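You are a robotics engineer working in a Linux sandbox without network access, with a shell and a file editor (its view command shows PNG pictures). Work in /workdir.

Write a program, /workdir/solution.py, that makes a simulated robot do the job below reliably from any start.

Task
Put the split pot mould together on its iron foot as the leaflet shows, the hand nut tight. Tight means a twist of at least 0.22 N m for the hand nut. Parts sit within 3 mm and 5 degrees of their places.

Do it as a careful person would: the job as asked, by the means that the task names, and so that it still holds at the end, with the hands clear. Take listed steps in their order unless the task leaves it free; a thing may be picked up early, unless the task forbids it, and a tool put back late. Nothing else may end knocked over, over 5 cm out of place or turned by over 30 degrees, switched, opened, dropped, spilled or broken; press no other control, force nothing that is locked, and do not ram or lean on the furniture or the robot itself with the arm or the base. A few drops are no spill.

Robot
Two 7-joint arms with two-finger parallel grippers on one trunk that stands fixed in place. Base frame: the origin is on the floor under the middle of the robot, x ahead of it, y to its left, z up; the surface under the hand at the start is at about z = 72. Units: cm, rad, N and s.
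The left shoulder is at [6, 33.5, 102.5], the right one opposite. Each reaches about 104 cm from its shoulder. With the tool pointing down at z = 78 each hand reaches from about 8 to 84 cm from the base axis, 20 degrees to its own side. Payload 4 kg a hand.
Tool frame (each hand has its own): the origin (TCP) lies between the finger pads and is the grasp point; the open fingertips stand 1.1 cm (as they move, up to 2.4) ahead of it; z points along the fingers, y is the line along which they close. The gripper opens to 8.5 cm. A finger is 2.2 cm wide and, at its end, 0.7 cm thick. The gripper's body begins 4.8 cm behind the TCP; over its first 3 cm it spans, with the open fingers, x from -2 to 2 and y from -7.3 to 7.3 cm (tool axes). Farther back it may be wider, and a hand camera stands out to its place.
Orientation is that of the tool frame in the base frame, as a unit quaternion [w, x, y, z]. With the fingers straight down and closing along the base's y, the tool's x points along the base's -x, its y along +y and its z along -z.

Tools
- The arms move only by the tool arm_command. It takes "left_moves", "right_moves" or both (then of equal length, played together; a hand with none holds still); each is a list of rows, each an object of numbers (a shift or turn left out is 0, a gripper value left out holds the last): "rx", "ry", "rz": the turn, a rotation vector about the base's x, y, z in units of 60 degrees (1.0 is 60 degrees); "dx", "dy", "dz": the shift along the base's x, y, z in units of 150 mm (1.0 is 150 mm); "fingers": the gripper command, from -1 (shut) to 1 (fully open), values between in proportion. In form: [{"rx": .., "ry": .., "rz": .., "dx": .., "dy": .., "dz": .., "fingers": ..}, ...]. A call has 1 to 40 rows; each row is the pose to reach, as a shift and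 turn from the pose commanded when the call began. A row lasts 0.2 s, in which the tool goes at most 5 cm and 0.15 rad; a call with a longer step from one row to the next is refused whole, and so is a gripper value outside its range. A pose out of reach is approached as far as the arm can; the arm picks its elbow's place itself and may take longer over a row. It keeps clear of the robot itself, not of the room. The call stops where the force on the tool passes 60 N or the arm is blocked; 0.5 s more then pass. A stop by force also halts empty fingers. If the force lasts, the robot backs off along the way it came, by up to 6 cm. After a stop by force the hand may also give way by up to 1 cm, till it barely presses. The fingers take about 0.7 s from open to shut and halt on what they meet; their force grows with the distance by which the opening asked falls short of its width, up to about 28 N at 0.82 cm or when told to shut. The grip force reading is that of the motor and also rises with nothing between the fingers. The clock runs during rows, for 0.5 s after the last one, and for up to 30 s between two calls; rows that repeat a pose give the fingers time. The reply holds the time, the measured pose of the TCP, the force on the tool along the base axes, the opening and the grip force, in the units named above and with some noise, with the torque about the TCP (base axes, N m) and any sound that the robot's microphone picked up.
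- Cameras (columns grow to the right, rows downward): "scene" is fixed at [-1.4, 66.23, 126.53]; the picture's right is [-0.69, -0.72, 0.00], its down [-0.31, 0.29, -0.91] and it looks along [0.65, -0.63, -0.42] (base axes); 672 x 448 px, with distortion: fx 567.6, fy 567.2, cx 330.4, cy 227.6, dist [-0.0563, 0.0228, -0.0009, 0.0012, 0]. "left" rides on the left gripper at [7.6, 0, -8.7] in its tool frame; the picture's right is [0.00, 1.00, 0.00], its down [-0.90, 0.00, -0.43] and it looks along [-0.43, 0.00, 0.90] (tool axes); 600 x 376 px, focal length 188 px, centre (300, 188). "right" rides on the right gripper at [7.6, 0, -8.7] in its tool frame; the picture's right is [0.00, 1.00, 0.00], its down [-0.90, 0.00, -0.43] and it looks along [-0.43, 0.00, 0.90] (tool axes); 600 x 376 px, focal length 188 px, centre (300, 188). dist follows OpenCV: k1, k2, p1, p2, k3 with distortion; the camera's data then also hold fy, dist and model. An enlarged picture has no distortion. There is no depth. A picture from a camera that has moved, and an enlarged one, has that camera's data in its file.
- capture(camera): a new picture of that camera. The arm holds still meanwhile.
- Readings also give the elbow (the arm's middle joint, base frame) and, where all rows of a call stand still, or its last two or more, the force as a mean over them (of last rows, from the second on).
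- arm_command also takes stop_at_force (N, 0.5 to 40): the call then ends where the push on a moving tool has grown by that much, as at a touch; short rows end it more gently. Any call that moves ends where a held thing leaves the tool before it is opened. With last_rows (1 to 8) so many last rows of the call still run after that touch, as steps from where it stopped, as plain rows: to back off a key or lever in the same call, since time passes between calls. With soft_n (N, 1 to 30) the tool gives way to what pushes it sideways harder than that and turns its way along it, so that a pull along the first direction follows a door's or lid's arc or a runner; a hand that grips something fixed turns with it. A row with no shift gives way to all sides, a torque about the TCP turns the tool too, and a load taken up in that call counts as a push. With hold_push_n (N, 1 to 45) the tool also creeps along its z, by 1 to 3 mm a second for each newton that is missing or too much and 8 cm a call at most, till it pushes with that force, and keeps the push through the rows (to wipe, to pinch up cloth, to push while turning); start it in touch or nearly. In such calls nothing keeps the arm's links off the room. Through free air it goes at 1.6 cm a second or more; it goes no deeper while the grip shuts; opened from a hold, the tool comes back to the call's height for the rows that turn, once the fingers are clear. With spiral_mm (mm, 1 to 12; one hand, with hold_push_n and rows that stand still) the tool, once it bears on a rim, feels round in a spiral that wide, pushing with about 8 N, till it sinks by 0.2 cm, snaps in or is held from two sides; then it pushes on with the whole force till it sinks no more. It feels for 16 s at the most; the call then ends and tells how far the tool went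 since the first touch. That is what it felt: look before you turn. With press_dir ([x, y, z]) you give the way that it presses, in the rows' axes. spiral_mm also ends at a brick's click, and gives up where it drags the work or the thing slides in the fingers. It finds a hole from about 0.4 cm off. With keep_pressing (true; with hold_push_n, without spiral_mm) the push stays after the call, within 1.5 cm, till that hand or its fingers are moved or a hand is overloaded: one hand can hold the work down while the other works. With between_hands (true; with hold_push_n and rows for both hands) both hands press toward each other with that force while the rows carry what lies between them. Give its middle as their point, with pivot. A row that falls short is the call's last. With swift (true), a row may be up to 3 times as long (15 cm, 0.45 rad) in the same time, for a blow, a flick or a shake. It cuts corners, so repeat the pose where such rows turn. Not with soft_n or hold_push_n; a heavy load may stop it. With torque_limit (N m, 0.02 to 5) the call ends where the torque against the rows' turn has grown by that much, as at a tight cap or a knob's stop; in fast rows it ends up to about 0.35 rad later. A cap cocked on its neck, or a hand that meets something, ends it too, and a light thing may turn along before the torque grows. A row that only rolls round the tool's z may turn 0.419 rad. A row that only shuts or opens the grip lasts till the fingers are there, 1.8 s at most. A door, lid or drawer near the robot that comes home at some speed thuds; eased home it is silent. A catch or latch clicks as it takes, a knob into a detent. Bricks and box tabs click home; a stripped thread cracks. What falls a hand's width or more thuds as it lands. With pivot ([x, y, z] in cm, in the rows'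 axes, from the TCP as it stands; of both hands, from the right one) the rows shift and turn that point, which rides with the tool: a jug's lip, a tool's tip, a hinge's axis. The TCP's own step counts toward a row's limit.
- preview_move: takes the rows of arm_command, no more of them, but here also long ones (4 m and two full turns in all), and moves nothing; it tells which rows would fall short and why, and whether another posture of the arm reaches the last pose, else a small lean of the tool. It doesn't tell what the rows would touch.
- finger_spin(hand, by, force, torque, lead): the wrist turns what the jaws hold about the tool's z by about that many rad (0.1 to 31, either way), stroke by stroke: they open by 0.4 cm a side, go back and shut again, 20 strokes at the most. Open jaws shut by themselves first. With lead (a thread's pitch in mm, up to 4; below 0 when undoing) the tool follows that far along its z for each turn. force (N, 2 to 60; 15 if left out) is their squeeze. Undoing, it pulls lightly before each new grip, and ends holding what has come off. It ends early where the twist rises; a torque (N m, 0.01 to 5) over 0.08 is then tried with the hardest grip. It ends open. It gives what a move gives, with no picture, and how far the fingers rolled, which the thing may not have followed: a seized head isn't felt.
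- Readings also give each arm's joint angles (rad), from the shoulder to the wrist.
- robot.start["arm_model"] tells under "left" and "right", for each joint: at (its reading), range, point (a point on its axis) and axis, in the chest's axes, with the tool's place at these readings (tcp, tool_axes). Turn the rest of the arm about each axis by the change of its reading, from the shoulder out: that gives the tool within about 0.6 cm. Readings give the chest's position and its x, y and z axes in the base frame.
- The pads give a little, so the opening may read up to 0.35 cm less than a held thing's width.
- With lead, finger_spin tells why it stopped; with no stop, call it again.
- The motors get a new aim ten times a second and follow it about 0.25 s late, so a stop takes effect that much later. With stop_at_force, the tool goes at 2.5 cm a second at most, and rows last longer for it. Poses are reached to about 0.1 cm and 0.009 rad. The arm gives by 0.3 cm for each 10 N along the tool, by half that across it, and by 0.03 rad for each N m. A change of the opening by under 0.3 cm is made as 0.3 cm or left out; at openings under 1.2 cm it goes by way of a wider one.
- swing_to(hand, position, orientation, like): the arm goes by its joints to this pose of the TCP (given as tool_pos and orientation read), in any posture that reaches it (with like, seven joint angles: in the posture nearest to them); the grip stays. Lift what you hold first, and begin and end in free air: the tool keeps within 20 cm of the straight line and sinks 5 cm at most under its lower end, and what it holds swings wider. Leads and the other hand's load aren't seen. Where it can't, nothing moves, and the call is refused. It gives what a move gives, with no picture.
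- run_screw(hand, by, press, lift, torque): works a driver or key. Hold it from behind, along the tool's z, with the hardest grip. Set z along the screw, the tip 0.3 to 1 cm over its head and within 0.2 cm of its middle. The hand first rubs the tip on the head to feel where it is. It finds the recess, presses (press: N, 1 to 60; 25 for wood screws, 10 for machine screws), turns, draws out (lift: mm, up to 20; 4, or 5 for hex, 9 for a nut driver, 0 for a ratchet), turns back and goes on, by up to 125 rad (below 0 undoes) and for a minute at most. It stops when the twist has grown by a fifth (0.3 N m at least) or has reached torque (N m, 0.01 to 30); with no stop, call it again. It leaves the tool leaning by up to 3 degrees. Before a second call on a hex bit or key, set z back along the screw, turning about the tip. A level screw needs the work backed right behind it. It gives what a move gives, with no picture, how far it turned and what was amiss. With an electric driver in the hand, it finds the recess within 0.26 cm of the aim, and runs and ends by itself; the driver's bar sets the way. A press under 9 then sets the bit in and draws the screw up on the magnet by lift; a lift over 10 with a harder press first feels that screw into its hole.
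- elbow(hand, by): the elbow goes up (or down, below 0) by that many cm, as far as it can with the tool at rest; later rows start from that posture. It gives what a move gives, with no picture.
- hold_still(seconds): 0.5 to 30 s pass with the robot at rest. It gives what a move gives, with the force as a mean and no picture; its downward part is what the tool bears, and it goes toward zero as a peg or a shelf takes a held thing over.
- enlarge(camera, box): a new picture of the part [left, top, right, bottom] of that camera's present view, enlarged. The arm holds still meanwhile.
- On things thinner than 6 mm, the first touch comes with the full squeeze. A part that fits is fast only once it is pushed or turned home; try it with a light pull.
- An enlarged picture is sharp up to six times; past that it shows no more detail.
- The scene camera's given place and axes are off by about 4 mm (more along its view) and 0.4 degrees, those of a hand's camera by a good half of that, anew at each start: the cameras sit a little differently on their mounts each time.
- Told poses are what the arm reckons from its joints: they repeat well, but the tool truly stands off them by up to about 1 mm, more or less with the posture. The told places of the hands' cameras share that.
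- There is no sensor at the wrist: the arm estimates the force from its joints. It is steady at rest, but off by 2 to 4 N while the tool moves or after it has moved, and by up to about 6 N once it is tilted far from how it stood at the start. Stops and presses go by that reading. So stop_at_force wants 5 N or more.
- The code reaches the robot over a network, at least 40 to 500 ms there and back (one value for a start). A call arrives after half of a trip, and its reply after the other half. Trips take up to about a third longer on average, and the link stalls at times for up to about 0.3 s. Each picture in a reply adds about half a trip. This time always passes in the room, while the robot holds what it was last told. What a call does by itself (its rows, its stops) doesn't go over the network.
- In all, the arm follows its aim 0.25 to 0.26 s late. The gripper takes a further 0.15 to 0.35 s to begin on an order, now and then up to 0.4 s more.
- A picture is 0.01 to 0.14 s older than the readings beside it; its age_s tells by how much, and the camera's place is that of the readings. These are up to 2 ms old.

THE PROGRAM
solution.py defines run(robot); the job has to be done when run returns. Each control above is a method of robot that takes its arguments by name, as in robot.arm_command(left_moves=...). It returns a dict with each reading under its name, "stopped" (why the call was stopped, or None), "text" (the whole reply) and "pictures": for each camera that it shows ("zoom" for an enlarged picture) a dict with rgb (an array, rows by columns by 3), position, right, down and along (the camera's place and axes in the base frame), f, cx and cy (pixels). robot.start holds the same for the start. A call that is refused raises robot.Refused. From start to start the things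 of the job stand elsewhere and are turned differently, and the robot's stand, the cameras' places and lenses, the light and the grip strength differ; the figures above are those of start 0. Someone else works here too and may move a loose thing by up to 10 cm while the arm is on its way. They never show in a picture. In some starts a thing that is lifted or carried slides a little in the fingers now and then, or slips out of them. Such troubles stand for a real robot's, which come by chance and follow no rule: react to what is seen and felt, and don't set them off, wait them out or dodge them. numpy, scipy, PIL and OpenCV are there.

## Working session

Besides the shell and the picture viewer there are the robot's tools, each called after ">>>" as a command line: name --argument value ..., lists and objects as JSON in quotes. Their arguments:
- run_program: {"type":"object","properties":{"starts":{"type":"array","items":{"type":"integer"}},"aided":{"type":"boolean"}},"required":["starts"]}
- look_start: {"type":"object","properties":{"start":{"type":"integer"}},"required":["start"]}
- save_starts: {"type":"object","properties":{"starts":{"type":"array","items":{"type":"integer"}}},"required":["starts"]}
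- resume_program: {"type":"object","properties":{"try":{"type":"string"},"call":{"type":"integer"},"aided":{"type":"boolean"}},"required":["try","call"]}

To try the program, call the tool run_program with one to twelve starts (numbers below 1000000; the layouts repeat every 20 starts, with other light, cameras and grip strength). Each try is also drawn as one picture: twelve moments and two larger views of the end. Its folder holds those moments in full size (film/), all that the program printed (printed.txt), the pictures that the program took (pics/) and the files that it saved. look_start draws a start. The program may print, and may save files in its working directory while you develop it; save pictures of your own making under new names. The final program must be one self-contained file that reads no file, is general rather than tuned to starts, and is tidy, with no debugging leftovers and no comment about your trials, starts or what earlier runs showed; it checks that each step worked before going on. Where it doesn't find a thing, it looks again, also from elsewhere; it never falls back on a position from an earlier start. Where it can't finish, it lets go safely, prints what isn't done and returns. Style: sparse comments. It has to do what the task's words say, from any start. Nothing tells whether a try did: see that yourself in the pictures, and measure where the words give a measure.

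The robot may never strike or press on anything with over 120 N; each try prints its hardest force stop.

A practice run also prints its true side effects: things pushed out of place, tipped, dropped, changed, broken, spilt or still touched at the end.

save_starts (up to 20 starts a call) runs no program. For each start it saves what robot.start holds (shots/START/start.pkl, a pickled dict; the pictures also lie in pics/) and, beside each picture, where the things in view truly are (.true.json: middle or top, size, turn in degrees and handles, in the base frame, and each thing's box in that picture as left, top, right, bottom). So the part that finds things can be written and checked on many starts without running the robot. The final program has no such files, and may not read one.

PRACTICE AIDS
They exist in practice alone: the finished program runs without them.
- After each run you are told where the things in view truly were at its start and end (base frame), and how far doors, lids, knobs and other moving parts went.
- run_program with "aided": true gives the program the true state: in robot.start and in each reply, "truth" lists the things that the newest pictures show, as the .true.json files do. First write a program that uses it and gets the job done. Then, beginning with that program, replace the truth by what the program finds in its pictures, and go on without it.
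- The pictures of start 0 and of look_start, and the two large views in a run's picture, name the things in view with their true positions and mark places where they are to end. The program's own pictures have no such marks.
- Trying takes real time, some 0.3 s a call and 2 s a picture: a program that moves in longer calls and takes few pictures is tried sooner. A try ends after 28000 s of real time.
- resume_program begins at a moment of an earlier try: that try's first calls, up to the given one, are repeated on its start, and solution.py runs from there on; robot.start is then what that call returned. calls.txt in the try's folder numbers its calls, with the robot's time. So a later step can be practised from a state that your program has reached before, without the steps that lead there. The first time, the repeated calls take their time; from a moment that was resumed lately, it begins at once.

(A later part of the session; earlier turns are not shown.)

```bash
cd /workdir/dev; cat p5_plan.py
```

```text
# ---------------------------------------------------------------- planning

ORDER = ("core", "narrow", "narrow", "wide", "wide", "plate", "nut")
CORE_TOP = DISC_TOP + HEIGHT
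SEAT_HEIGHT = {"core": DISC_TOP, "narrow": DISC_TOP, "wide": DISC_TOP, "plate": CORE_TOP, "nut": CORE_TOP + BOSS_TOP}
STAND_OFF = Pose(-Z * 10)


def upright(place, yaw):
    return Pose(place, turn(Z * yaw))


def yaw_of(body):
    return heading(body.pose.R[:, 0])


class Grip:
    """A way to hold a part: the tool's pose in the part's frame, with the fingertips depth past the centre."""

    def __init__(self, centre, R, width, depth=0.0, from_top=False):
        self.centre, self.width, self.from_top = np.array(centre, float), width, from_top
        self.pose = Pose(self.centre + R[:, 2] * (depth - fingertip(width)), R)
        self.opening = min(width + 1.4, 8.5)


def top_grips(kind):
    """The grips in which a part can be put on the mould."""
    quarter = np.pi / 2
    ways = {"core": [((0, 0, HEIGHT - 2.6), k * quarter, 4.8) for k in range(4)],
            "narrow": [((-0.1, 0, HEIGHT - 2.6), yaw, 3.6) for yaw in (0, np.pi)],
            "wide": [((-0.03, y, HEIGHT - 2.0), yaw, 3.09) for y in (-1.9, 1.9) for yaw in (-quarter, quarter)],
            "plate": [((0, 0, FLANGE_TOP + 0.2), k * np.pi / 6, 3.4) for k in range(12)],
            "nut": [((0, 0, 0.35), (k + 0.5) * np.pi / 6, 3.28) for k in range(12)]}[kind]
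    return [Grip(tips + Z * 1.1 * abs(np.sin(pitch)), turn(Z * yaw) @ DOWN @ turn(Y * pitch), width, from_top=True)
            for tips, yaw, width in ways for pitch in ((0,) if kind == "nut" else (0, -0.25, 0.25))]


def side_grips(kind):
    """Grips from all round, for a part that doesn't stand upright."""
    def across(angle):
        return turn(Z * angle) @ X

    ends = (1.5, 3.5, 5.5)
    pinches = {
        "core": [((0, 0, z), across(k * np.pi / 2 + angle), width, 1.0) for z in ends for k in (0, 1)
                 for angle, width in ((0, 4.8), (CORE_FLAT, 4.94), (-CORE_FLAT, 4.94))],
        "narrow": [((-0.15, 0, z), Y, 3.6, 1.1) for z in ends] + [((0, 0, z), X, 3.15, 1.3) for z in ends],
        "wide": [((-0.15, y, HEIGHT / 2), Z, HEIGHT, 1.1) for y in (-2.2, 0, 2.2)]
                + [((-0.03, y, z), X, 3.09, 0.9) for y in (-1.9, 1.9) for z in ends],
        "plate": [((0, 0, FLANGE_TOP / 2), across(k * np.pi / 12), 7.2, 0.7) for k in range(12)],
        "nut": [((0, 0, 0.95), across((k + 0.5) * np.pi / 6), 3.28, 0.45) for k in range(6)]}[kind]
    return [Grip(centre, onto(Y, sign * axis) @ turn(Y * k * np.pi / 12), width, depth)
            for centre, axis, width, depth in pinches for sign in (1, -1) for k in range(24)]


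def clearance(gripper, bodies):
    points = gripper.pose(gripper.shape.edges()[0])
    gap = 10.0
    for body in bodies:
        near = points[np.linalg.norm(points - body.middle, axis=1) < body.shape.radius + 3]
        if len(near):
            gap = min(gap, body.distance(near).min(), gripper.distance(body.pose(body.shape.edges()[0][::8])).min())
    return gap


def crowding(gripper, bodies):
    gap = clearance(gripper, bodies)
    return np.inf if gap < 0.25 else 3 * max(0, 1.5 - gap) ** 2


def strain(hand, pose, most_tilt=0.65):
    if tilt(pose) > most_tilt:
        return np.inf
    slack, wind = hand.slack(pose), abs(hand.wind(pose))
    if slack < 0.6 or wind > 2.8 or angle_between(hand.forearm(pose), Z) > 1.85:
        return np.inf
    return 0.3 * max(0, 5 - slack) ** 2 + 8 * max(0, wind - 2.0) ** 2 + 4 * tilt(pose)


def cheapest(options, further_cost):
    """Of options that begin with their cost, the least costly one once its further cost is added; or None."""
    best = None
    for cost, *option in sorted(options, key=first):
        if not cost < (best[0] if best else np.inf):
            break
        cost += further_cost(*option)
        if cost < (best[0] if best else np.inf):
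            best = cost, *option
    return best


class Bench:
    """What stands where, and what each way of handling a part would cost."""

    def __init__(self, hands):
        self.hands = hands
        self.table = 72.0
        self.leaflet = self.foot = None
        self.loose, self.fitted, self.homes = [], [], []

    def other(self, hand):
        return self.hands[self.hands[0] is hand]

    def mould(self):
        """The bare foot and the parts on it, each as a body of its own."""
        return [Body("foot", self.foot.pose)] + [part.at(self.foot.pose @ part.pose) for part in self.fitted]

    def obstacles(self, *but):
        return [body for body in (self.leaflet, self.foot, *self.loose) if body and body not in but]

    def note_fitted(self, part):
        self.fitted.append(part.at(self.foot.pose.inverse() @ part.pose))
        lofts = [(body.pose(low), body.pose(high)) for body in self.fitted for low, high in body.shape.lofts]
        self.foot = Body("foot", self.foot.pose, Shape(SHAPES["foot"].lofts + lofts))

    def missing(self):
        """The kinds of the parts whose places aren't known."""
        kinds = list(ORDER[len(self.fitted):])
        for part in self.loose:
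            kinds.remove(part.kind)
        return kinds

    def on_mould(self, kind):
        """The loose parts of this kind that lie on the mould or against it."""
        return [part for part in self.loose if part.kind == kind and length(flat(part.middle - self.foot.pose.p)) < 8.5]

    def seats(self, kind):
        """The poses in which the next part may end."""
        foot, *parts = self.mould()
        place = foot.pose.p + Z * SEAT_HEIGHT[kind]
        if kind == "core":
            return [upright(place, yaw_of(foot) + k * np.pi / 2) for k in range(4)]
        if kind not in CHEEKS:
            return [upright(place, k * np.pi / 6) for k in range(12)]
        core, *cheeks = parts
        seats = [upright(place, yaw_of(core) + k * np.pi / 2) @ Pose(X * CHEEK_OUT) for k in range(4)]
        seats = [seat for seat in seats if all(length(seat.p - cheek.pose.p) > 2 for cheek in cheeks)]
        return [seat for seat in seats if len(cheeks) != 1 or length(seat.p - cheeks[0].pose.p) > 6]

    def seat_under(self, part, height):
        """The seat on which the part stands, or within this height straight over which; or None."""
        for seat in self.seats(part.kind):
            off = seat.inverse() @ part.pose
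            turned = part.kind in BLOCKS and abs(heading(off.R[:, 0])) > 0.2
            if length(off.p[:2]) < 0.45 and -0.3 < off.p[2] < height and part.lean < 0.1 and not turned:
                return seat
        return None

    def raised(self, pose, load):
        """The pose, lifted where needed so that fingers and load pass over the stud."""
        lowest = pose.p[2] - 3.0
        if load:
            lowest = min(lowest, load.at(pose @ load.pose).corners[:, 2].min())
        return pose + Z * max(0.0, self.table + STUD_TOP + 1.2 - lowest)

    def viewpoint(self, hand, seat, load):
        """Where the hand, turned as it will be at the seat, looks straight down on the mould."""
        pose = self.raised(seat @ load.pose.inverse(), load)
        return pose + flat(self.foot.pose.p - pose(hand.lens.p))

    def free_pose_near(self, hand, goal):
        for radius in range(0, 31, 2):
            for angle in np.arange(12 if radius else 1) * np.pi / 6:
                pose = goal + turn(Z * angle) @ X * radius
                if hand.slack(pose) > 2 and clearance(hand.gripper(pose, hand.width), self.obstacles()) > 2:
                    return pose
        raise Trouble(f"the {hand.name} arm finds no room near {goal.p.round(1)}")

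    def take_cost(self, hand, part, grip):
        take = part.pose @ grip.pose
        cost = strain(hand, take)
        if np.isinf(cost) or hand.gripper(take, grip.width).corners[:, 2].min() < self.table + 0.12:
            return np.inf
        if not grip.from_top and clearance(hand.gripper(take, grip.width + 0.6), [part]) < 0.1:
            return np.inf
        cost = max(cost, strain(hand, self.raised(take, part.at(grip.pose.inverse()))))
        cost += crowding(hand.gripper(take, grip.opening), self.obstacles(part))
        return cost + 0.02 * abs(take.p[1] - hand.shoulder[1]) + (not hand.calibrated)

    def put_cost(self, hand, seat, load, width):
        put, view = seat @ load.pose.inverse(), self.viewpoint(hand, seat, load)
        cost = max(strain(hand, pose) for pose in (put, self.raised(put, load), view))
        if np.isinf(cost):
            return cost
        others = self.obstacles(self.foot, *self.on_mould(load.kind))
        return cost + crowding(hand.gripper(put, width + 1), others) + crowding(hand.gripper(view, width), others)

    def easiest_seat(self, hand, load, width, start):
        """The cost of taking the load from the start pose to the seat that suits it best, and that seat."""
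        options = [(0.1 * abs(hand.wind(seat @ load.pose.inverse()) - hand.wind(start)), seat) for seat in self.seats(load.kind)]
        return cheapest(options, lambda seat: self.put_cost(hand, seat, load, width)) or (np.inf, None)

    def meeting(self, giver, load, grip):
        """The cost of the best poses in which the two hands, both leaning inward, pass the load over, and those poses."""
        taker, hold = self.other(giver), load.pose.inverse()
        half = angle_between(hold.R[:, 2], grip.pose.R[:, 2]) / 2
        aims = [[0, -hand.side * np.sin(half), -np.cos(half)] for hand in (giver, taker)]
        R = Rotation.align_vectors([*aims, Z], [hold.R[:, 2], grip.pose.R[:, 2], X], [1, 1, 0.01])[0].as_matrix()
        centre = [np.clip(np.mean(self.homes, axis=0)[0], 42, 56), 0, self.table + 28]
        options = []
        for pitch, spin in product(np.arange(-6, 6) * np.pi / 6 if half > 1.3 else (0, -0.25, 0.25), (0, -0.3, 0.3)):
            turned = turn(Z * spin) @ turn(Y * pitch) @ R
            part = Pose(centre - turned @ load.shape.middle, turned)
            poses = {giver: part @ hold, taker: part @ grip.pose}
            cost = sum(max(strain(hand, pose @ back, 1.7) for back in (Pose(), STAND_OFF)) for hand, pose in poses.items())
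            options.append((cost - 8 * half + abs(spin), poses))
        return min(options, key=first)

    def passing_cost(self, giver, load, width, grip):
        """How much the grippers crowd each other, and the arms strain, while the other hand takes the load over."""
        cost = 0.0
        for back, away in ((0, 0), (3, 0), (0, 3)):
            taking = self.other(giver).gripper(grip.pose @ Pose(-Z * back), grip.opening)
            cost = max(cost, crowding(taking, [giver.gripper(load.pose.inverse() @ Pose(-Z * away), width + 0.8)]))
            if np.isinf(cost):
                return cost
        return cost + self.meeting(giver, load, grip)[0]

    def receiving_grip(self, giver, load, width):
        """The cost of the top grip in which the other hand best takes the load over, and that grip."""
        options = [(4 * tilt(grip.pose), grip) for grip in top_grips(load.kind)]
        return cheapest(options, partial(self.passing_cost, giver, load, width)) or (np.inf, None)

    def plan(self, parts):
        """The easiest hand, part and grip: straight to a seat if that can be, else to a free place first."""
        kind = parts[0].kind

        def options(grips):
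            return [(self.take_cost(hand, part, grip), hand, part, grip) for hand in self.hands for part in parts for grip in grips]

        def seating(hand, part, grip):
            return self.easiest_seat(hand, part.at(grip.pose.inverse()), grip.width, part.pose @ grip.pose)[0]

        def passing(hand, part, grip):
            return 0 if grip.from_top else min(self.receiving_grip(hand, part.at(grip.pose.inverse()), grip.width)[0], 40)

        best = cheapest(options(top_grips(kind)), seating) or cheapest(options(top_grips(kind) + side_grips(kind)), passing)
        if best is None:
            raise Trouble(f"neither hand can take the {NAMES[kind]}")
        return best[1:]

    def free_place(self, hand):
        """Where the held part can go back on the bench, lying as it did: at or between the parts' first places."""
        options, front = [], min(home[0] for home in self.homes)
        for (a, b), yaw in product(combinations_with_replacement(self.homes, 2), np.arange(8) * np.pi / 4):
            part = resting(hand.load.at(Pose(R=turn(Z * yaw) @ hand.rest)), flat(a + b) / 2 + Z * self.table)
            gap = min(body.distance(part.corners).min() for body in self.obstacles())
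            if gap > 0.5 and not part.overlaps(self.obstacles()):
                way = length(part.middle - hand.pose.p) + 2 * length(part.middle - self.foot.pose.p)
                options.append((5 * max(0, 3 - gap) ** 2 + 0.05 * way + 2 * (a is not b) + (part.middle[0] < front + 3), part))
        best = cheapest(options, lambda part: self.take_cost(hand, part, hand.grip))
        if best is None:
            raise Trouble(f"there is no free place for the {NAMES[hand.load.kind]}")
        return best[1]
```

```bash
cd /workdir/dev; cat p6_job.py
```

```text
# ---------------------------------------------------------------- the job

SURVEYS = ({"left": [(46, 28), (58, 12)], "right": [(46, -20), (58, -6)]},
           {"left": [(44, 40), (40, 8), (62, 30)], "right": [(44, -30), (40, -4), (62, -26)]})
# Roll, height, offset and tilt of the hand.
CALIBRATION_VIEWS = ((1.0, 30, 7.6, 0), (1.0, 18, 0, 0), (2.0, 18, 7.6, 0), (3.1, 18, 4, 0.35), (3.1, 18, 1, -0.3), (4.2, 18, 5, 0))
INSPECTION_VIEWS = ((0.9, 27, -8, 0), (2.0, 27, 6, 0), (2.7, 27, -8, 0), (4.5, 27, -8, 0))  # Over the tallest clutter.
IN_HAND = np.array([0.5, 0.5, 0.5, 0.1, 0.1, 0.1])
FIXED = np.array([0.03, 0.03, 0.03, 0.002, 0.002, 0.01])
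ON_SEAT = np.array([0.05, 0.05, 0.5, 0.01, 0.01, 0.1])
THREAD_START, PITCH_MM = 0.8, 1.25
RUN_DOWN_TWIST, FINAL_TWIST = 0.15, 0.36
TRIES = 9


class Job(Bench):
    def __init__(self, robot):
        readings = dict(robot.start)
        super().__init__([Hand(robot, name, readings) for name in ("left", "right")])
        self.robot = robot

    # ---- moving about

    def travel(self, hand, goal):
        """Up, across and down to a pose in free air, round the leaflet."""
        start, end = self.raised(hand.aim, hand.load), self.raised(goal, hand.load)
        leaflet = [self.leaflet] if self.leaflet else []
        back = -self.leaflet.pose.R[:, 0] if self.leaflet else -X
        for detour in (0, 4, 8, 12, 16):
            across = hand.path([start + detour * back, end + detour * back, end], start)
            if all(hand.slack(pose) > 0 and clearance(hand.gripper(pose, hand.width), leaflet) > 1.5 for pose in across[1:-2]):
                break
        else:
            detour = 0
        hand.go(start, start + detour * back, end + detour * back, end, goal)

    def withdraw(self, hand):
        """Takes a hand that leans inward back to its own side, fingers down."""
        if hand.way_back:
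            hand.move(*hand.way_back)
            hand.way_back = None

    def park(self, hand):
        goal = Pose([44, 46 * hand.side, self.table + 34], turn(Z * 1.3 * hand.side) @ DOWN)
        self.withdraw(hand)
        if length(hand.pose.p - goal.p) > 2:
            self.travel(hand, goal)
        if hand.twisted:
            hand.untwist()

    def take_turn(self, hand):
        self.park(self.other(hand))
        if hand.twisted:
            self.park(hand)

    # ---- looking

    def look_round(self, hand, body, stations, margin):
        centre = flat(body.middle) + Z * self.table
        outward = heading(centre - hand.shoulder)
        views = []
        for roll, height, aside, pitch in stations:
            R = turn(Z * (outward + hand.side * roll)) @ DOWN
            self.travel(hand, self.free_pose_near(hand, Pose(centre - aside * R[:, 0] + Z * height, R @ turn(Y * pitch))))
            views.append(hand.look(body.corners, margin))
        return views

    def calibrate(self, hand):
        """Learns how the hand's camera sits, and the bench's height, from looks at the foot all round."""
        views, others = self.look_round(hand, self.foot, CALIBRATION_VIEWS, 1.0), self.obstacles(self.foot)
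        foot, _ = search(self.foot, views, Z, [0] if self.fitted else turns(self.foot, 0.12), 1.2, 0.3, others)
        before = hand.mount.copy()
        foot, _ = fit(foot, views, np.array([3, 3, 0.15, 0.002, 0.002, 1]), others, (0.8, 0.6, 0.4, 0.3, 0.2, 0.12, 0.08, 0.06), True)
        if min(fit(foot, [view], FIXED, others, (0.08,))[1] for view in views) < 0.5:
            hand.mount[:] = before
            raise Trouble("the iron foot isn't where it was seen")
        hand.calibrated = True
        self.loose = [part.at(part.pose + Z * (foot.pose.p[2] - self.table)) for part in self.loose]
        self.foot, self.table = foot.at(upright(foot.pose.p, yaw_of(foot))), foot.pose.p[2]

    def survey(self):
        """Finds the foot and the loose parts, from further places if the first don't show them."""
        views = []
        for places in SURVEYS:
            for hand in self.hands:
                self.take_turn(hand)
                for x, y in places[hand.name]:
                    self.travel(hand, Pose([x, y, self.table + 32], DOWN))
                    views.append(hand.overview())
            if self.leaflet is None:
                scene = self.robot.enlarge(camera="scene", box=[0, 0, *self.robot.start["pictures"]["scene"]["rgb"].shape[1::-1]])
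                self.leaflet = find_leaflet(views + [View(scene["pictures"]["zoom"], np.zeros(6))], self.table)
            found = self.find_foot(views)
            if found and self.find_parts(views):
                return
        if not found:
            raise Trouble("the iron foot can't be seen")

    def find_foot(self, views):
        if not self.fitted:
            feet = find("foot", views, self.table, [self.leaflet] if self.leaflet else [])
            self.foot = feet[0] if feet else self.foot
            return bool(feet)
        others = self.obstacles(self.foot)
        for angles, reach, step in (([0], 0.6, 0.3), (turns(self.foot, 0.17), 14, 0.5)):
            foot, _ = search(self.foot, views, Z, angles, reach, step, others)
            foot, _ = fit(foot, views, RESTING, others, reaches=(0.5, 0.3))
            if search(foot, views, Z, [0], 0.4, 0.2, others)[1] > 0.35:
                self.foot = foot
                return True
        return False

    def find_parts(self, views):
        """Keeps the parts that still stand where they did and looks for the rest. Tells whether all are found."""
        self.loose = [part for part in self.loose if search(part, views, Z, [0], 0.6, 0.2, self.obstacles(part))[1] > 0.35]
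        if not self.homes:
            for kind in dict.fromkeys(self.missing()):
                self.loose += find(kind, views, self.table, self.obstacles(), self.missing().count(kind))
        for kind in self.missing():
            for suspect in self.suspects(kind, views):
                part = self.inspect(suspect)
                if part:
                    self.loose.append(part)
                    break
        self.homes = self.homes or [part.middle for part in self.loose]
        return not self.missing()

    def suspects(self, kind, views):
        """Where a part that fell or was moved seems to be: at its seat, on the bench or on the mould."""
        known, centre = self.obstacles(), self.foot.pose.p
        seats = self.seats(kind) if kind == ORDER[len(self.fitted)] else []
        seats = {tuple(seat.p.round()): seat.p + Z * (THREAD_START / 2 if kind == "nut" else 0) for seat in seats}
        levels = (DISC_TOP, CORE_TOP) if self.fitted else (DISC_TOP,)
        spots = [centre + Z * level + turn(Z * k * np.pi / 3) @ X * 3.6 for level in levels for k in range(6)]
        for models, places, reach, least in (([Body(kind, Pose())], seats.values(), 0.6, 0.3),
                                             (rests(kind), free_peaks(kind, views, self.table, known)[:6], 3.0, 0.1),
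                                             (rests(kind), spots, 2.4, 0.1)):
            seen = sorted(sightings(models, places, views, self.table, known, reach), key=second, reverse=True)
            yield from (body for body, score in seen[:2] if score > least)

    def inspect(self, suspect):
        """The part as it truly lies, seen from several sides; or None."""
        hand = min(self.hands, key=lambda hand: abs(suspect.middle[1] - hand.shoulder[1]) + 20 * (not hand.calibrated))
        self.take_turn(hand)
        if not hand.calibrated:
            self.calibrate(hand)
        views = self.look_round(hand, suspect, INSPECTION_VIEWS, 2.5)
        place = flat(suspect.middle) + Z * suspect.corners[:, 2].min()
        return identify(suspect.kind, place, views, self.table, self.obstacles())

    def measure(self, hand, body, anchor, others, reach=1.5, angles=(0,)):
        """The body, shifted and turned on the level till its anchor point lies as a close picture shows it."""
        view = hand.look(body.corners, reach / 2 + 0.3)
        seen, _ = search(body, [view], Z, angles, reach, 0.2, others)
        seen, support = fit(seen, [view], STANDING, others)
        if support < 0.55:
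            raise Trouble(f"the {NAMES[body.kind]} isn't where it was seen")
        spin = wrap(spin_between(body.pose.R, seen.pose.R), 2 * np.pi / (body.shape.symmetry if body.lean < 0.1 else 1))
        point = body.pose(anchor)
        return body.at(body.pose.turned(Z * spin, point) + flat(seen.pose(anchor) - point))

    def check_mould(self, hand):
        if fit(self.foot, [hand.look(self.foot.corners, 0.4)], FIXED, self.obstacles(self.foot), (0.12, 0.08))[1] < 0.4:
            self.find_foot([hand.overview()])
            raise Trouble("the iron foot isn't where it was seen")

    def check_load(self, hand):
        """Sees how the part now sits in the fingers."""
        # The wide cheek's round back lets it twist between the fingers, and it then works its way out.
        twists = np.arange(-5, 6) * 0.05 if hand.load.kind == "wide" else None
        for steps, reach in ((3, 0.8), (14, 2.4)):
            view = hand.look(hand.held.corners, 0.75 * reach, at_load=True)
            part, _ = search(hand.held, [view], hand.pose.R[:, 1], np.arange(-steps, steps + 1) * 0.05, reach, 0.16)
            if twists is not None:
                part, _ = search(part, [view], part.pose.R[:, 2], twists, 0.8, 0.16)
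            part, support = fit(part, [view], IN_HAND, reaches=(0.2, 0.12, 0.08, 0.05, 0.04))
            if support > (0.7 if steps == 3 else 0.55):
                hand.load = part.at(hand.pose.inverse() @ part.pose)
                if twists is None or angle_between(hand.load.pose.R[1], hand.grip.pose.R[:, 1]) < 0.075:
                    return
                break
        raise Trouble(f"the {NAMES[part.kind]} doesn't sit in the fingers as it should")

    # ---- picking up

    def pick(self, kind):
        """Takes hold of a part of this kind, first of one that lies on the mould.

        Returns the hand and, if the part can go straight on, its seat.
        """
        for _ in range(6):
            parts = [part for part in self.loose if part.kind == kind]
            if not parts:
                raise Trouble(f"no {NAMES[kind]} can be seen")
            hand, part, grip = self.plan(self.on_mould(kind) or parts)
            unready = [each for each in ([hand] if grip.from_top else self.hands) if not each.calibrated]
            self.take_turn(unready[0] if unready else hand)
            if unready:
                self.calibrate(unready[0])
                continue
            take, seat = part.pose @ grip.pose, None
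            if grip.from_top and not self.on_mould(kind):
                seat = self.sight(hand, part.at(grip.pose.inverse()), grip.width, take)
            self.travel(hand, self.raised(take, None))
            self.loose.remove(part)
            seen = self.measure(hand, part, grip.centre, self.obstacles(), angles=turns(part, 0.12) if part.lean < 0.1 else [0])
            if abs(spin_between(part.pose.R, seen.pose.R)) < 0.3 and np.isfinite(self.take_cost(hand, seen, grip)):
                self.grasp(hand, seen, grip)
                return hand, seat
            self.loose.append(seen)
        raise Trouble(f"the {NAMES[kind]} can't be picked up")

    def grasp(self, hand, part, grip):
        take = part.pose @ grip.pose
        over = take @ Pose(Z * (take.inverse()(part.corners)[:, 2].min() - 3.2))
        hand.open(grip.opening)
        if hand.move(over) or hand.move(take, step=0.5, stop_at_force=8):
            raise Trouble(f"the fingers met something beside the {NAMES[part.kind]}")
        hand.open(0)
        if abs(hand.width - grip.width + 0.15) > 0.45:
            hand.open(grip.opening)
            raise Trouble(f"the fingers didn't close on the {NAMES[part.kind]}")
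        hand.load, hand.grip = part.at(hand.pose.inverse() @ part.pose), grip
        hand.rest = np.eye(3) if grip.from_top else part.pose.R

    def lift(self, hand):
        hand.move(hand.aim + Z, step=0.5, settle=0)
        self.travel(hand, self.raised(hand.aim, hand.load))
        self.check_load(hand)

    def release(self, hand):
        hand.load = None
        hand.open(hand.width + 0.9)
        hand.move(self.raised(hand.aim, None), step=1.5)

    def carry(self, hand, *poses, **options):
        """Moves the held part through the poses."""
        return hand.move(*[pose @ hand.load.pose.inverse() for pose in poses], **options)

    def lower(self, hand):
        """Lowers the held part till it touches, and lets it go."""
        if hand.load:
            hand.move(hand.aim + Z * (self.table - 1 - hand.held.corners[:, 2].min()), step=0.4, settle=0, stop_at_force=6)
            self.release(hand)

    def set_down(self, hand):
        self.park(self.other(hand))
        part = self.free_place(hand)
        self.travel(hand, (part.pose + Z * 2) @ hand.load.pose.inverse())
        self.lower(hand)
        self.loose.append(part)

    def pass_over(self, giver):
        """Gives a part that is held from the side or from below to the other hand, which takes it by its top."""
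        taker, kind = self.other(giver), giver.load.kind
        grip = self.receiving_grip(giver, giver.load, giver.width)[1]
        if grip is None:
            raise Trouble(f"the other hand can't take the {NAMES[kind]} over")
        self.take_turn(giver)
        for hand, pose in self.meeting(giver, giver.load, grip)[1].items():
            near = pose @ STAND_OFF
            aside = hand.straightened(near, [pose.p[0], 28 * hand.side, self.table + 30])
            self.travel(hand, aside)
            hand.way_back = near, aside
            hand.go(near, pose if hand is giver else near)
        self.check_load(giver)
        if np.isinf(self.passing_cost(giver, giver.load, giver.width, grip)):
            raise Trouble(f"the {NAMES[kind]} slid in the fingers")
        self.grasp(taker, giver.held, grip)
        giver.load = None
        giver.open(giver.width + 0.8)
        self.park(giver)
        self.withdraw(taker)
        self.check_load(taker)
        return taker

    # ---- putting on

    def sight(self, hand, load, width, start):
        """Chooses a seat for the load and looks down on it. Returns the seat as it truly stands, or None."""
        kind, seat = load.kind, self.easiest_seat(hand, load, width, start)[1]
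        if seat is None:
            return None
        self.travel(hand, self.viewpoint(hand, seat, load))
        before = self.foot
        angles = np.arange(-2, 3) * 0.05 if self.fitted else turns(before, 0.1)
        self.foot = self.measure(hand, before, Z * POST_TOP, self.obstacles(before), angles=angles)
        seat = self.foot.pose @ before.pose.inverse() @ seat
        if kind == "core":
            return seat
        mould = self.mould()
        base = mould.pop(-1 if kind == "nut" else 1)
        seen = self.measure(hand, base, Z * base.shape.corners[:, 2].max(), mould, reach=0.2)
        return seen.pose @ base.pose.inverse() @ seat

    def insert(self, hand, seat):
        """Lowers the held part onto its seat."""
        kind = hand.load.kind
        out = seat.R[:, 0] * 0.16 * (kind in CHEEKS)
        entry = {"core": POST_TOP, "plate": STUD_TOP, "nut": STUD_TOP}.get(kind, CORE_TOP) - SEAT_HEIGHT[kind]
        self.travel(hand, (seat + Z * (self.table + STUD_TOP + 0.8 - seat.p[2]) + out) @ hand.load.pose.inverse())
        self.check_load(hand)
        self.check_mould(hand)
        # A cheek comes down just outside its place and moves in along the dovetail's taper.
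        way = [seat + Z * (entry + 0.4) + out, seat + Z * (entry - 0.2) + out, seat + Z * (entry - 0.6)]
        end, margin = 0.0, 0.7
        if kind == "wide":
            # The inner finger stops on the core, and the cheek slides the rest of the way.
            end = self.table + CORE_TOP - (seat @ hand.load.pose.inverse())(Z * fingertip(hand.width))[2]
        if kind == "nut":
            way, end, margin = way[:1], THREAD_START, 0.27

        def off():
            return seat.inverse()(hand.held.pose.p)

        width = hand.width
        self.carry(hand, *way, seat + Z * (end - 0.7 * margin), step=0.3, settle=0, stop_at_force=7)
        if off()[2] > end + margin:
            hand.command([{}, {}], spiral_mm=4, hold_push_n=10, press_dir=[0, 0, -1])
        if hand.width < width - 0.04:
            self.check_load(hand)
        if off()[2] > end + margin:
            raise Trouble(f"the {NAMES[kind]} sticks above its seat")
        if kind in CHEEKS and off()[0] > 0.3:
            raise Trouble(f"the {NAMES[kind]} missed its dovetail")

    def screw(self, hand, seat):
        """Runs the nut down its stud and tightens it."""
        def spin(by, torque):
            stopped = hand.call("finger_spin", hand=hand.name, by=by, force=15, torque=torque, lead=PITCH_MM)["stopped"]
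            if stopped and "twist" not in stopped:
                raise Trouble(f"the hand nut can't be turned: {stopped}")
            return bool(stopped)

        seated = seat.p[2] + hand.pose.p[2] - hand.held.pose.p[2]
        hand.load = None
        if not any(spin(12.5, RUN_DOWN_TWIST) and hand.pose.p[2] < seated + 0.4 for _ in range(5)):
            raise Trouble("the hand nut doesn't run down")
        if not spin(1.2, FINAL_TWIST):
            raise Trouble("the hand nut doesn't get tight")

    def confirm(self, hand, part):
        view, mould = hand.look(part.corners, 0.4), self.mould()
        seen, _ = search(part, [view], Z, turns(part, 0.1) if part.kind == "nut" else [0], 0.2, 0.2, mould)
        seen, support = fit(seen, [view], ON_SEAT, mould)
        if support < 0.65 or abs(seen.pose.p[2] - part.pose.p[2]) > 0.28:
            raise Trouble(f"the {NAMES[part.kind]} isn't seen on its seat")
        self.note_fitted(part)

    def add(self, kind):
        """Fits a part of this kind, or brings it to where the next try can."""
        for part in self.loose:
            if part.kind == kind != "nut" and self.seat_under(part, 0.25):
                self.loose.remove(part)
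                return self.note_fitted(Body(kind, self.seat_under(part, 0.25)))
        hand, seat = self.pick(kind)
        started = kind == "nut" and self.seat_under(hand.held, THREAD_START + 0.3)
        if started:
            seat = started
            hand.move(hand.aim + -0.2 * Z, stop_at_force=5)
        else:
            self.lift(hand)
            if seat is None:
                return self.set_down(hand if hand.grip.from_top else self.pass_over(hand))
            self.insert(hand, seat)
            if kind == "nut" and (length(hand.load.pose.p[:2]) > 0.25 or tilt(hand.pose) > 0.06):
                # The wrist turns about its own axis, so the nut needs a new grip in the middle.
                self.loose.append(Body(kind, seat + Z * THREAD_START))
                return self.release(hand)
        if kind == "nut":
            self.screw(hand, seat)
        self.release(hand)
        self.confirm(hand, Body(kind, seat))

    # ---- the whole

    def part_hands(self):
        for hand in sorted(self.hands, key=lambda hand: hand.load is not None):
            self.withdraw(hand)

    def empty_hands(self):
        for hand in self.hands:
            if hand.load:
                self.set_down(hand)

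    def assemble(self):
        """Fits the parts in order, with a fresh look at the bench after each trouble. Returns why it gave up, if so."""
        trouble = "the bench hasn't been seen"
        for step, kind in enumerate(ORDER):
            for _ in range(TRIES):
                try:
                    if trouble:
                        self.part_hands()
                        self.empty_hands()
                        self.survey()
                    trouble = None
                    self.add(kind)
                except (Trouble, self.robot.Refused) as error:
                    trouble = error
                if len(self.fitted) > step:
                    break
            else:
                return trouble or f"the {NAMES[kind]} can't be brought to its seat"
        return None

    def leave(self):
        steps = [partial(step, hand) for step in (self.lower, self.park) for hand in self.hands]
        for step in (self.part_hands, self.empty_hands, *steps):
            try:
                step()
            except (Trouble, self.robot.Refused) as trouble:
                print("While leaving:", trouble)


def run(robot):
    job = Job(robot)
    trouble = job.assemble()
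    job.leave()
    if trouble:
        print(f"Not fitted: {', '.join(NAMES[kind] for kind in ORDER[len(job.fitted):])} ({trouble}).")
    else:
        print("The mould is together and the hand nut is tight.")
```

```bash
cd /workdir/dev; cat p1_shapes.py p2_vision.py
```

```text
# ---------------------------------------------------------------- shapes

def circle(radius, count=48):
    a = np.arange(count) * 2 * np.pi / count
    return radius * np.c_[np.cos(a), np.sin(a)]


def rectangle(x0, x1, y0, y1):
    return np.array([[x0, y0], [x1, y0], [x1, y1], [x0, y1]])


def loft(outline, z0, z1, top=None):
    top = outline if top is None else top
    return np.c_[outline, np.full(len(outline), z0)], np.c_[top, np.full(len(top), z1)]


class Shape:
    """Edge samples and convex pieces of a thing, with its origin under its middle."""

    def __init__(self, lofts, holes=(), step=0.15, symmetry=1):
        self.lofts, self.symmetry = lofts, symmetry
        self.pieces = [np.unique(ConvexHull(np.vstack(rings)).equations.round(4), axis=0) for rings in lofts]
        self.corners = np.vstack([np.vstack(rings) for rings in lofts])
        self.middle = (self.corners.min(0) + self.corners.max(0)) / 2
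        self.radius = np.linalg.norm(self.corners - self.middle, axis=1).max()
        self.step = step
        self.holes = holes
        self._edges = None

    def edges(self):
        """Points, tangents, the normals of the two faces and whether they meet sharply."""
        if self._edges is None:
            rows = []
            for index, (low, high) in enumerate(self.lofts):
                others = self.pieces[:index] + self.pieces[index + 1:]
                rows += [row for row in self._samples(low, high, True) if self._exposed(row, others)]
            for low, high in self.holes:
                rows += self._samples(low[::-1], high[::-1], False)
            P, T, A, B = np.array(rows).transpose(1, 0, 2)
            self._edges = P, T, A, B, (A * B).sum(1) < 0.88
        return self._edges

    def _samples(self, low, high, uprights):
        sides = unit(np.cross(np.roll(low, -1, 0) - low, high - low))
        rows = []
        for i, side in enumerate(sides):
            lines = [(low[i - 1], low[i], sides[i - 1], -Z), (high[i - 1], high[i], sides[i - 1], Z)]
            if uprights:
                lines.append((low[i], high[i], sides[i - 1], side))
            for a, b, *faces in lines:
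                count = max(1, round(length(b - a) / self.step))
                rows += [(a + (b - a) * (k + 0.5) / count, unit(b - a), *faces) for k in range(count)]
        return rows

    @staticmethod
    def _exposed(row, others):
        point, _, a, b = row
        probes = np.array([point + 0.04 * a - 0.02 * b, point + 0.04 * b - 0.02 * a])
        return not any(((probes @ planes[:, :3].T + planes[:, 3]).max(1) < 0).any() for planes in others)


MOULD_RADIUS, CHEEK_FACE, HEIGHT = 5.0, 1.85, 7.0
CHEEK_OUT = (MOULD_RADIUS + CHEEK_FACE) / 2
DISC_TOP, POST_TOP, STUD_TOP, ROUNDING = 1.6, 8.4, 11.6, 0.1
FLANGE_TOP, BOSS_TOP, NUT_TOP = 0.5, 1.7, 1.7
CORE_FLAT = np.arctan(0.6)  # The core also rests on a dovetail and the corner beside it, turned by this much.
CHEEKS = ("narrow", "wide")
BLOCKS = ("core", *CHEEKS)  # Their two ends are alike.


def cheek_shape(half_width):
    limit = np.arcsin(half_width / MOULD_RADIUS)
    a = np.linspace(-limit, limit, int(limit * 20))
    outline = list(MOULD_RADIUS * np.c_[np.cos(a), np.sin(a)])
    slot = [(CHEEK_FACE, 0.65), (CHEEK_FACE + 0.6, 0.86), (CHEEK_FACE + 0.6, -0.86), (CHEEK_FACE, -0.65)]
    if outline[-1][0] > CHEEK_FACE + 0.1:
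        slot = [(CHEEK_FACE, half_width)] + slot + [(CHEEK_FACE, -half_width)]
    return Shape([loft(np.array(outline + slot) - [CHEEK_OUT, 0], 0, HEIGHT)])


def core_shape():
    lofts = [loft(rectangle(-1.8, 1.8, -1.8, 1.8), 0, HEIGHT)]
    tail = np.array([[1.8, -0.59], [2.4, -0.8], [2.4, 0.8], [1.8, 0.59]])
    tip = np.array([[1.8, -0.35], [2.26, -0.5], [2.26, 0.5], [1.8, 0.35]])
    for k in range(4):
        R = turn(Z * k * np.pi / 2)[:2, :2].T
        lofts += [loft(tip @ R, 0, 1, tail @ R), loft(tail @ R, 1, HEIGHT - 1), loft(tail @ R, HEIGHT - 1, HEIGHT, tip @ R)]
    return Shape(lofts, [loft(rectangle(-0.65, 0.65, -0.65, 0.65), 0, HEIGHT)], symmetry=4)


SHAPES = {
    "foot": Shape([loft(circle(6, 160), 0, DISC_TOP - ROUNDING),
                   loft(rectangle(-0.58, 0.58, -0.58, 0.58), DISC_TOP - ROUNDING, POST_TOP - ROUNDING),
                   loft(circle(0.39, 20), POST_TOP - ROUNDING, STUD_TOP - 0.08),
                   loft(circle(0.39, 20), STUD_TOP - 0.08, STUD_TOP, circle(0.32, 20))], symmetry=4),
    "core": core_shape(),
    "narrow": cheek_shape(1.8),
    "wide": cheek_shape(np.sqrt(MOULD_RADIUS ** 2 - CHEEK_FACE ** 2)),
    "plate": Shape([loft(circle(3.6, 96), 0, FLANGE_TOP), loft(circle(1.7, 64), FLANGE_TOP, BOSS_TOP)],
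                   [loft(circle(0.45, 24), 0, BOSS_TOP)], symmetry=72),
    "nut": Shape([loft(circle(0.9), 0, 0.5), loft(circle(1.7, 12), 0.5, NUT_TOP)],
                 [loft(circle(0.42, 24), 0, NUT_TOP)], symmetry=12),
    "leaflet": Shape([loft(rectangle(0, 0.1, -21, 21), 0, 26.5, rectangle(15.2, 15.3, -21, 21))], step=0.5),
}
NAMES = {"foot": "iron foot", "core": "core", "narrow": "narrow cheek", "wide": "wide cheek",
         "plate": "clamp plate", "nut": "hand nut"}


class Body:
    def __init__(self, kind, pose, shape=None):
        self.kind, self.pose, self.shape = kind, pose, shape or SHAPES[kind]

    def at(self, pose):
        return Body(self.kind, pose, self.shape)

    @property
    def middle(self):
        return self.pose(self.shape.middle)

    @property
    def lean(self):
        return angle_between(self.pose.R[:, 2], Z)

    @property
    def corners(self):
        return self.pose(self.shape.corners)

    def inner_points(self):
        points = self.middle + 0.7 * (self.corners[::max(1, len(self.corners) // 40)] - self.middle)
        return points[self.distance(points) < 0.3]

    def overlaps(self, others):
        points = self.inner_points()
        return any((other.distance(points) < -0.1).mean() > 0.1 for other in others)

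    def distance(self, points):
        """A lower bound of each point's distance from the body; below 0 inside."""
        local = self.pose.inverse()(points)
        return np.min([(local @ planes[:, :3].T + planes[:, 3]).max(1) for planes in self.shape.pieces], axis=0)

    def hides(self, points, eye):
        inverse = self.pose.inverse()
        local, eye = inverse(points), inverse(eye)
        hidden = np.zeros(len(points), bool)
        aside = np.linalg.norm(np.cross(self.shape.middle - eye, unit(local - eye)), axis=1)
        near = np.flatnonzero(aside < self.shape.radius)
        for planes in self.shape.pieces:
            here = local[near] @ planes[:, :3].T + planes[:, 3]
            there = planes[:, :3] @ eye + planes[:, 3]
            t = here / np.where(np.abs(here - there) < 1e-9, 1e-9, here - there)
            enter = np.where(here > 0, np.where(there > 0, 2, t), 0).max(1)
            leave = np.where((there > 0) & (here <= 0), t, 1).min(1)
            hidden[near] |= enter < leave
        return hidden


def fingertip(width):
    """How far the fingertips stand ahead of the TCP at this opening."""
    return np.sqrt(5.7 ** 2 - (width / 2 - 0.52) ** 2) - 3.23


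def gripper_shape(width):
    tip, half = fingertip(width), width / 2
    lofts = [loft(rectangle(-2, 2, -4.2, 4.2), -8, -4.8), loft(rectangle(-5.3, 4.5, -4.5, 4.5), -30, -8),
             loft(rectangle(6.3, 9.8, -2.4, 2.4), -24, -8)]
    for side in (np.array([1, 1]), np.array([-1, -1])):
        knee = rectangle(-1.9, 1.9, half, half + 3.1) * side
        lofts += [loft(rectangle(-1.1, 1.1, half, half + 0.7) * side, tip - 3.8, tip),
                  loft(rectangle(-1.1, 1.1, half + 0.7, half + 1.4) * side, tip - 3.8, tip - 0.6),
                  loft(knee, tip - 5.2, tip - 3.8),
                  loft(rectangle(-1.9, 1.9, 0.5, 6.8) * side, -9, tip - 5.2, knee)]
    return Shape(lofts, step=0.6)


# ---------------------------------------------------------------- vision

def told_camera(picture):
    return Pose(picture["position"], turn(turn_vector(np.c_[picture["right"], picture["down"], picture["along"]])))


class View:
    """A picture with its camera. mount is the camera's shared correction: shift and turn in its own axes."""

    def __init__(self, picture, mount, gripper=None, load=None):
        self.rgb = picture["rgb"]
        self.height, self.width = self.rgb.shape[:2]
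        self.f = picture["f"]
        self.centre = np.array([picture["cx"], picture["cy"]]) - 0.5
        self.told = told_camera(picture)
        self.mount, self.gripper, self.load = mount, gripper, load
        self.own = np.zeros(6)
        self.tone = np.log(self.rgb.astype(np.float32) + 16)
        self._fields = {}
        self.likeness = None

    @property
    def camera(self):
        fix = self.mount + self.own
        return self.told @ Pose(fix[:3], turn(fix[3:]))

    def project(self, points):
        local = self.camera.inverse()(points)
        return self.centre + self.f * local[..., :2] / np.maximum(local[..., 2:], 0.1)

    def scale(self, point):
        return self.f / max(self.camera.inverse()(point)[2], 0.1)

    def inside(self, uv, margin=2):
        return ((uv > margin) & (uv < np.array([self.width, self.height]) - 1 - margin)).all(-1)

    def unblocked(self, points, bodies=()):
        eye = self.camera.p
        free = self.inside(self.project(points))
        for body in [*bodies, self.load] if self.load else bodies:
            free[free] &= ~body.hides(points[free], eye)
        if self.gripper is not None:
            free[free] &= ~self.gripper.hides(points[free], eye + unit(points[free].mean(0) - eye) * 2 if free.any() else eye)
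        return free

    def visible_edges(self, body, others=(), stride=1):
        """Indices of the body's edge samples that this view shows."""
        P, _, A, B, sharp = body.shape.edges()
        sight = unit(body.pose.inverse()(self.camera.p) - P)
        a, b = (A * sight).sum(1), (B * sight).sum(1)
        index = np.flatnonzero(np.where(sharp, np.maximum(a, b) > 0.02, a * b < 0))[::stride]
        lifted = body.pose(P[index] + 0.03 * unit(A[index] + B[index]))
        return index[self.unblocked(lifted, [body, *others])]

    def normals(self, points, tangents):
        along = self.project(points + 0.01 * tangents) - self.project(points)
        return unit(along)[:, ::-1] * [1, -1], np.linalg.norm(along, axis=1) / 0.01

    def edge_field(self, blur):
        """Edge direction as a doubled angle, its size saturating with the contrast."""
        blur = max(0.7, round(blur * 2) / 2)
        if blur not in self._fields:
            tone = cv2.GaussianBlur(self.tone, (0, 0), 0.5 + blur * 0.4)
            gx, gy = cv2.Sobel(tone, cv2.CV_32F, 1, 0) / 8, cv2.Sobel(tone, cv2.CV_32F, 0, 1) / 8
            weights = np.array([[0.6, 0.6, 0.6], [2, -2, 0], [0.8, 0.8, -1.6]], np.float32).T
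            gx, gy = gx @ weights, gy @ weights
            field = np.dstack([(gx * gx - gy * gy).sum(2), 2 * (gx * gy).sum(2)])
            energy = (gx * gx + gy * gy).sum(2, keepdims=True)
            field /= energy + 6 * np.median(energy) + 1e-6
            self._fields[blur] = cv2.GaussianBlur(field, (0, 0), blur * 0.7)
        return self._fields[blur]

    def match(self, uv, normals, reach):
        """Offset along each normal to the likeliest edge, and that edge's strength."""
        step = max(0.5, reach / 12)
        count = int(np.ceil(reach / step)) + 1
        offsets = np.arange(-count, count + 1) * step
        image = cv2.GaussianBlur(self.tone, (0, 0), max(0.6, step))
        profile = 0
        for shift in (-1.5, 0, 1.5):
            at = (uv + shift * max(step, 1) * normals[:, ::-1] * [1, -1])[:, None] + offsets[:, None] * normals[:, None]
            profile = profile + cv2.remap(image, at.astype(np.float32), None, cv2.INTER_LINEAR, borderMode=cv2.BORDER_REPLICATE)
        slope = np.gradient(profile / 3, axis=1) / step * max(step, 1)
        grey = slope.mean(2, keepdims=True)
        size = np.sqrt(grey[..., 0] ** 2 + 3 * ((slope - grey) ** 2).sum(2))
        before, here, after = size[:, :-2], size[:, 1:-1], size[:, 2:]
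        worth = (here > before) * (here >= after) * np.sqrt(here) * np.exp(-(offsets[1:-1] / reach) ** 2)
        rows, best = np.arange(len(uv)), worth.argmax(1)
        before, here, after = before[rows, best], here[rows, best], after[rows, best]
        fine = np.clip(0.5 * (after - before) / np.maximum(2 * here - before - after, 1e-6), -0.5, 0.5)
        return offsets[1:-1][best] + fine * step, (worth[rows, best] > 0) * here ** 2 / (here ** 2 + 0.025 ** 2)


def search(body, views, axis, angles, reach, step, others=()):
    """The best of the poses turned about the axis and shifted across it, with its score."""
    P, T = body.shape.edges()[:2]
    across = unit(np.cross(axis, Y if abs(axis[1]) < 0.7 else X))
    ticks = np.arange(-round(reach / step), round(reach / step) + 1) * step
    shifts = (ticks[:, None, None] * across + ticks[None, :, None] * np.cross(axis, across)).reshape(-1, 3)
    best, best_score = body, -1.0
    for angle in angles:
        trial = body.at(body.pose.turned(axis * angle, body.middle))
        total, count = np.zeros(len(shifts)), 0
        for view in views:
            index = view.visible_edges(trial, others, stride=3)
            if len(index) < 10:
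                continue
            points = trial.pose(P[index])
            normals, stretch = view.normals(points, T[index] @ trial.pose.R.T)
            weight = np.minimum(stretch / view.scale(body.middle), 1)
            doubled = np.c_[normals[:, 0] ** 2 - normals[:, 1] ** 2, 2 * normals[:, 0] * normals[:, 1]]
            uv = view.project(points[None] + shifts[:, None]).astype(np.float32)
            field = cv2.remap(view.edge_field(0.6 * step * view.scale(body.middle)), uv, None, cv2.INTER_LINEAR)
            total += field.reshape(len(shifts), -1) @ (doubled * weight[:, None]).ravel()
            count += weight.sum()
        score = total / (count + 10)
        if score.max() > best_score:
            best, best_score = trial.at(trial.pose + shifts[score.argmax()]), score.max()
    return best, best_score


RESTING = np.array([3, 3, 1e-3, 1e-4, 1e-4, 1])
STANDING = np.array([3, 3, 0.3, 0.02, 0.02, 1])
LOOSE = np.array([3, 3, 3, 1, 1, 1])
MOUNT_SPREAD = np.array([0.2, 0.2, 0.2, 0.004, 0.004, 0.004])
POSTURE_SPREAD = np.array([0.025, 0.025, 0.025, 0.0006, 0.0006, 0.0006])


def fit(body, views, spread=RESTING, others=(), reaches=(0.3, 0.2, 0.12, 0.08, 0.06), calibrate=False):
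    """Draws the body's edges onto those of the pictures. Returns it with the share of its edges found.

    With calibrate, the mount of the views' camera is estimated too.
    """
    P, T = body.shape.edges()[:2]
    spreads = [spread] + ([MOUNT_SPREAD] + [POSTURE_SPREAD] * len(views) if calibrate else [])
    prior = 1 / np.concatenate(spreads) ** 2
    moved = np.zeros(6)
    support = 0.0
    for reach in reaches:
        matches = []
        for number, view in enumerate(views):
            index = view.visible_edges(body, others)
            if len(index) < 10:
                continue
            points = body.pose(P[index])
            uv = view.project(points)
            normals, stretch = view.normals(points, T[index] @ body.pose.R.T)
            scale = view.scale(body.middle)
            offset, strength = view.match(uv, normals, max(reach * scale, 1.5))
            matches.append((number, view, P[index], uv + offset[:, None] * normals, normals,
                            strength, np.minimum(stretch / scale, 1), scale))
        if not matches:
            return body, 0.0
        for _ in range(3):
            state = np.concatenate([moved] + ([views[0].mount] + [view.own for view in views] if calibrate else []))
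            H, g = np.diag(prior), prior * state
            found = expected = 0.0
            for number, view, local, seen, normals, strength, share, scale in matches:
                points, camera = body.pose(local), view.camera
                q = camera.inverse()(points)
                miss = ((view.project(points) - seen) * normals).sum(1)
                pull = view.f / q[:, 2:] * np.c_[normals, -(normals * q[:, :2]).sum(1) / q[:, 2]]
                world = pull @ camera.R.T
                J = np.zeros((len(miss), len(prior)))
                J[:, :6] = np.c_[world, np.cross(points - body.middle, world)]
                if calibrate:
                    J[:, 6:12] = J[:, 12 + 6 * number:18 + 6 * number] = -np.c_[pull, np.cross(q, pull)]
                weight = strength * share / (1 + (miss / max(0.35 * reach * scale, 0.6)) ** 2) ** 2
                H += J.T @ (J * weight[:, None]) / 4
                g += J.T @ (miss * weight) / 4
                found += (share * (strength > 0.3) * (np.abs(miss) < max(0.05 * scale, 1.0))).sum()
                expected += share.sum()
            change = -np.linalg.solve(H, g)
            moved += change[:6]
            body = body.at(body.pose.turned(change[3:6], body.middle) + change[:3])
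            if calibrate:
                views[0].mount += change[6:12]
                for number, view in enumerate(views):
                    view.own += change[12 + 6 * number:18 + 6 * number]
            support = found / (expected + 5)
    return body, support
```

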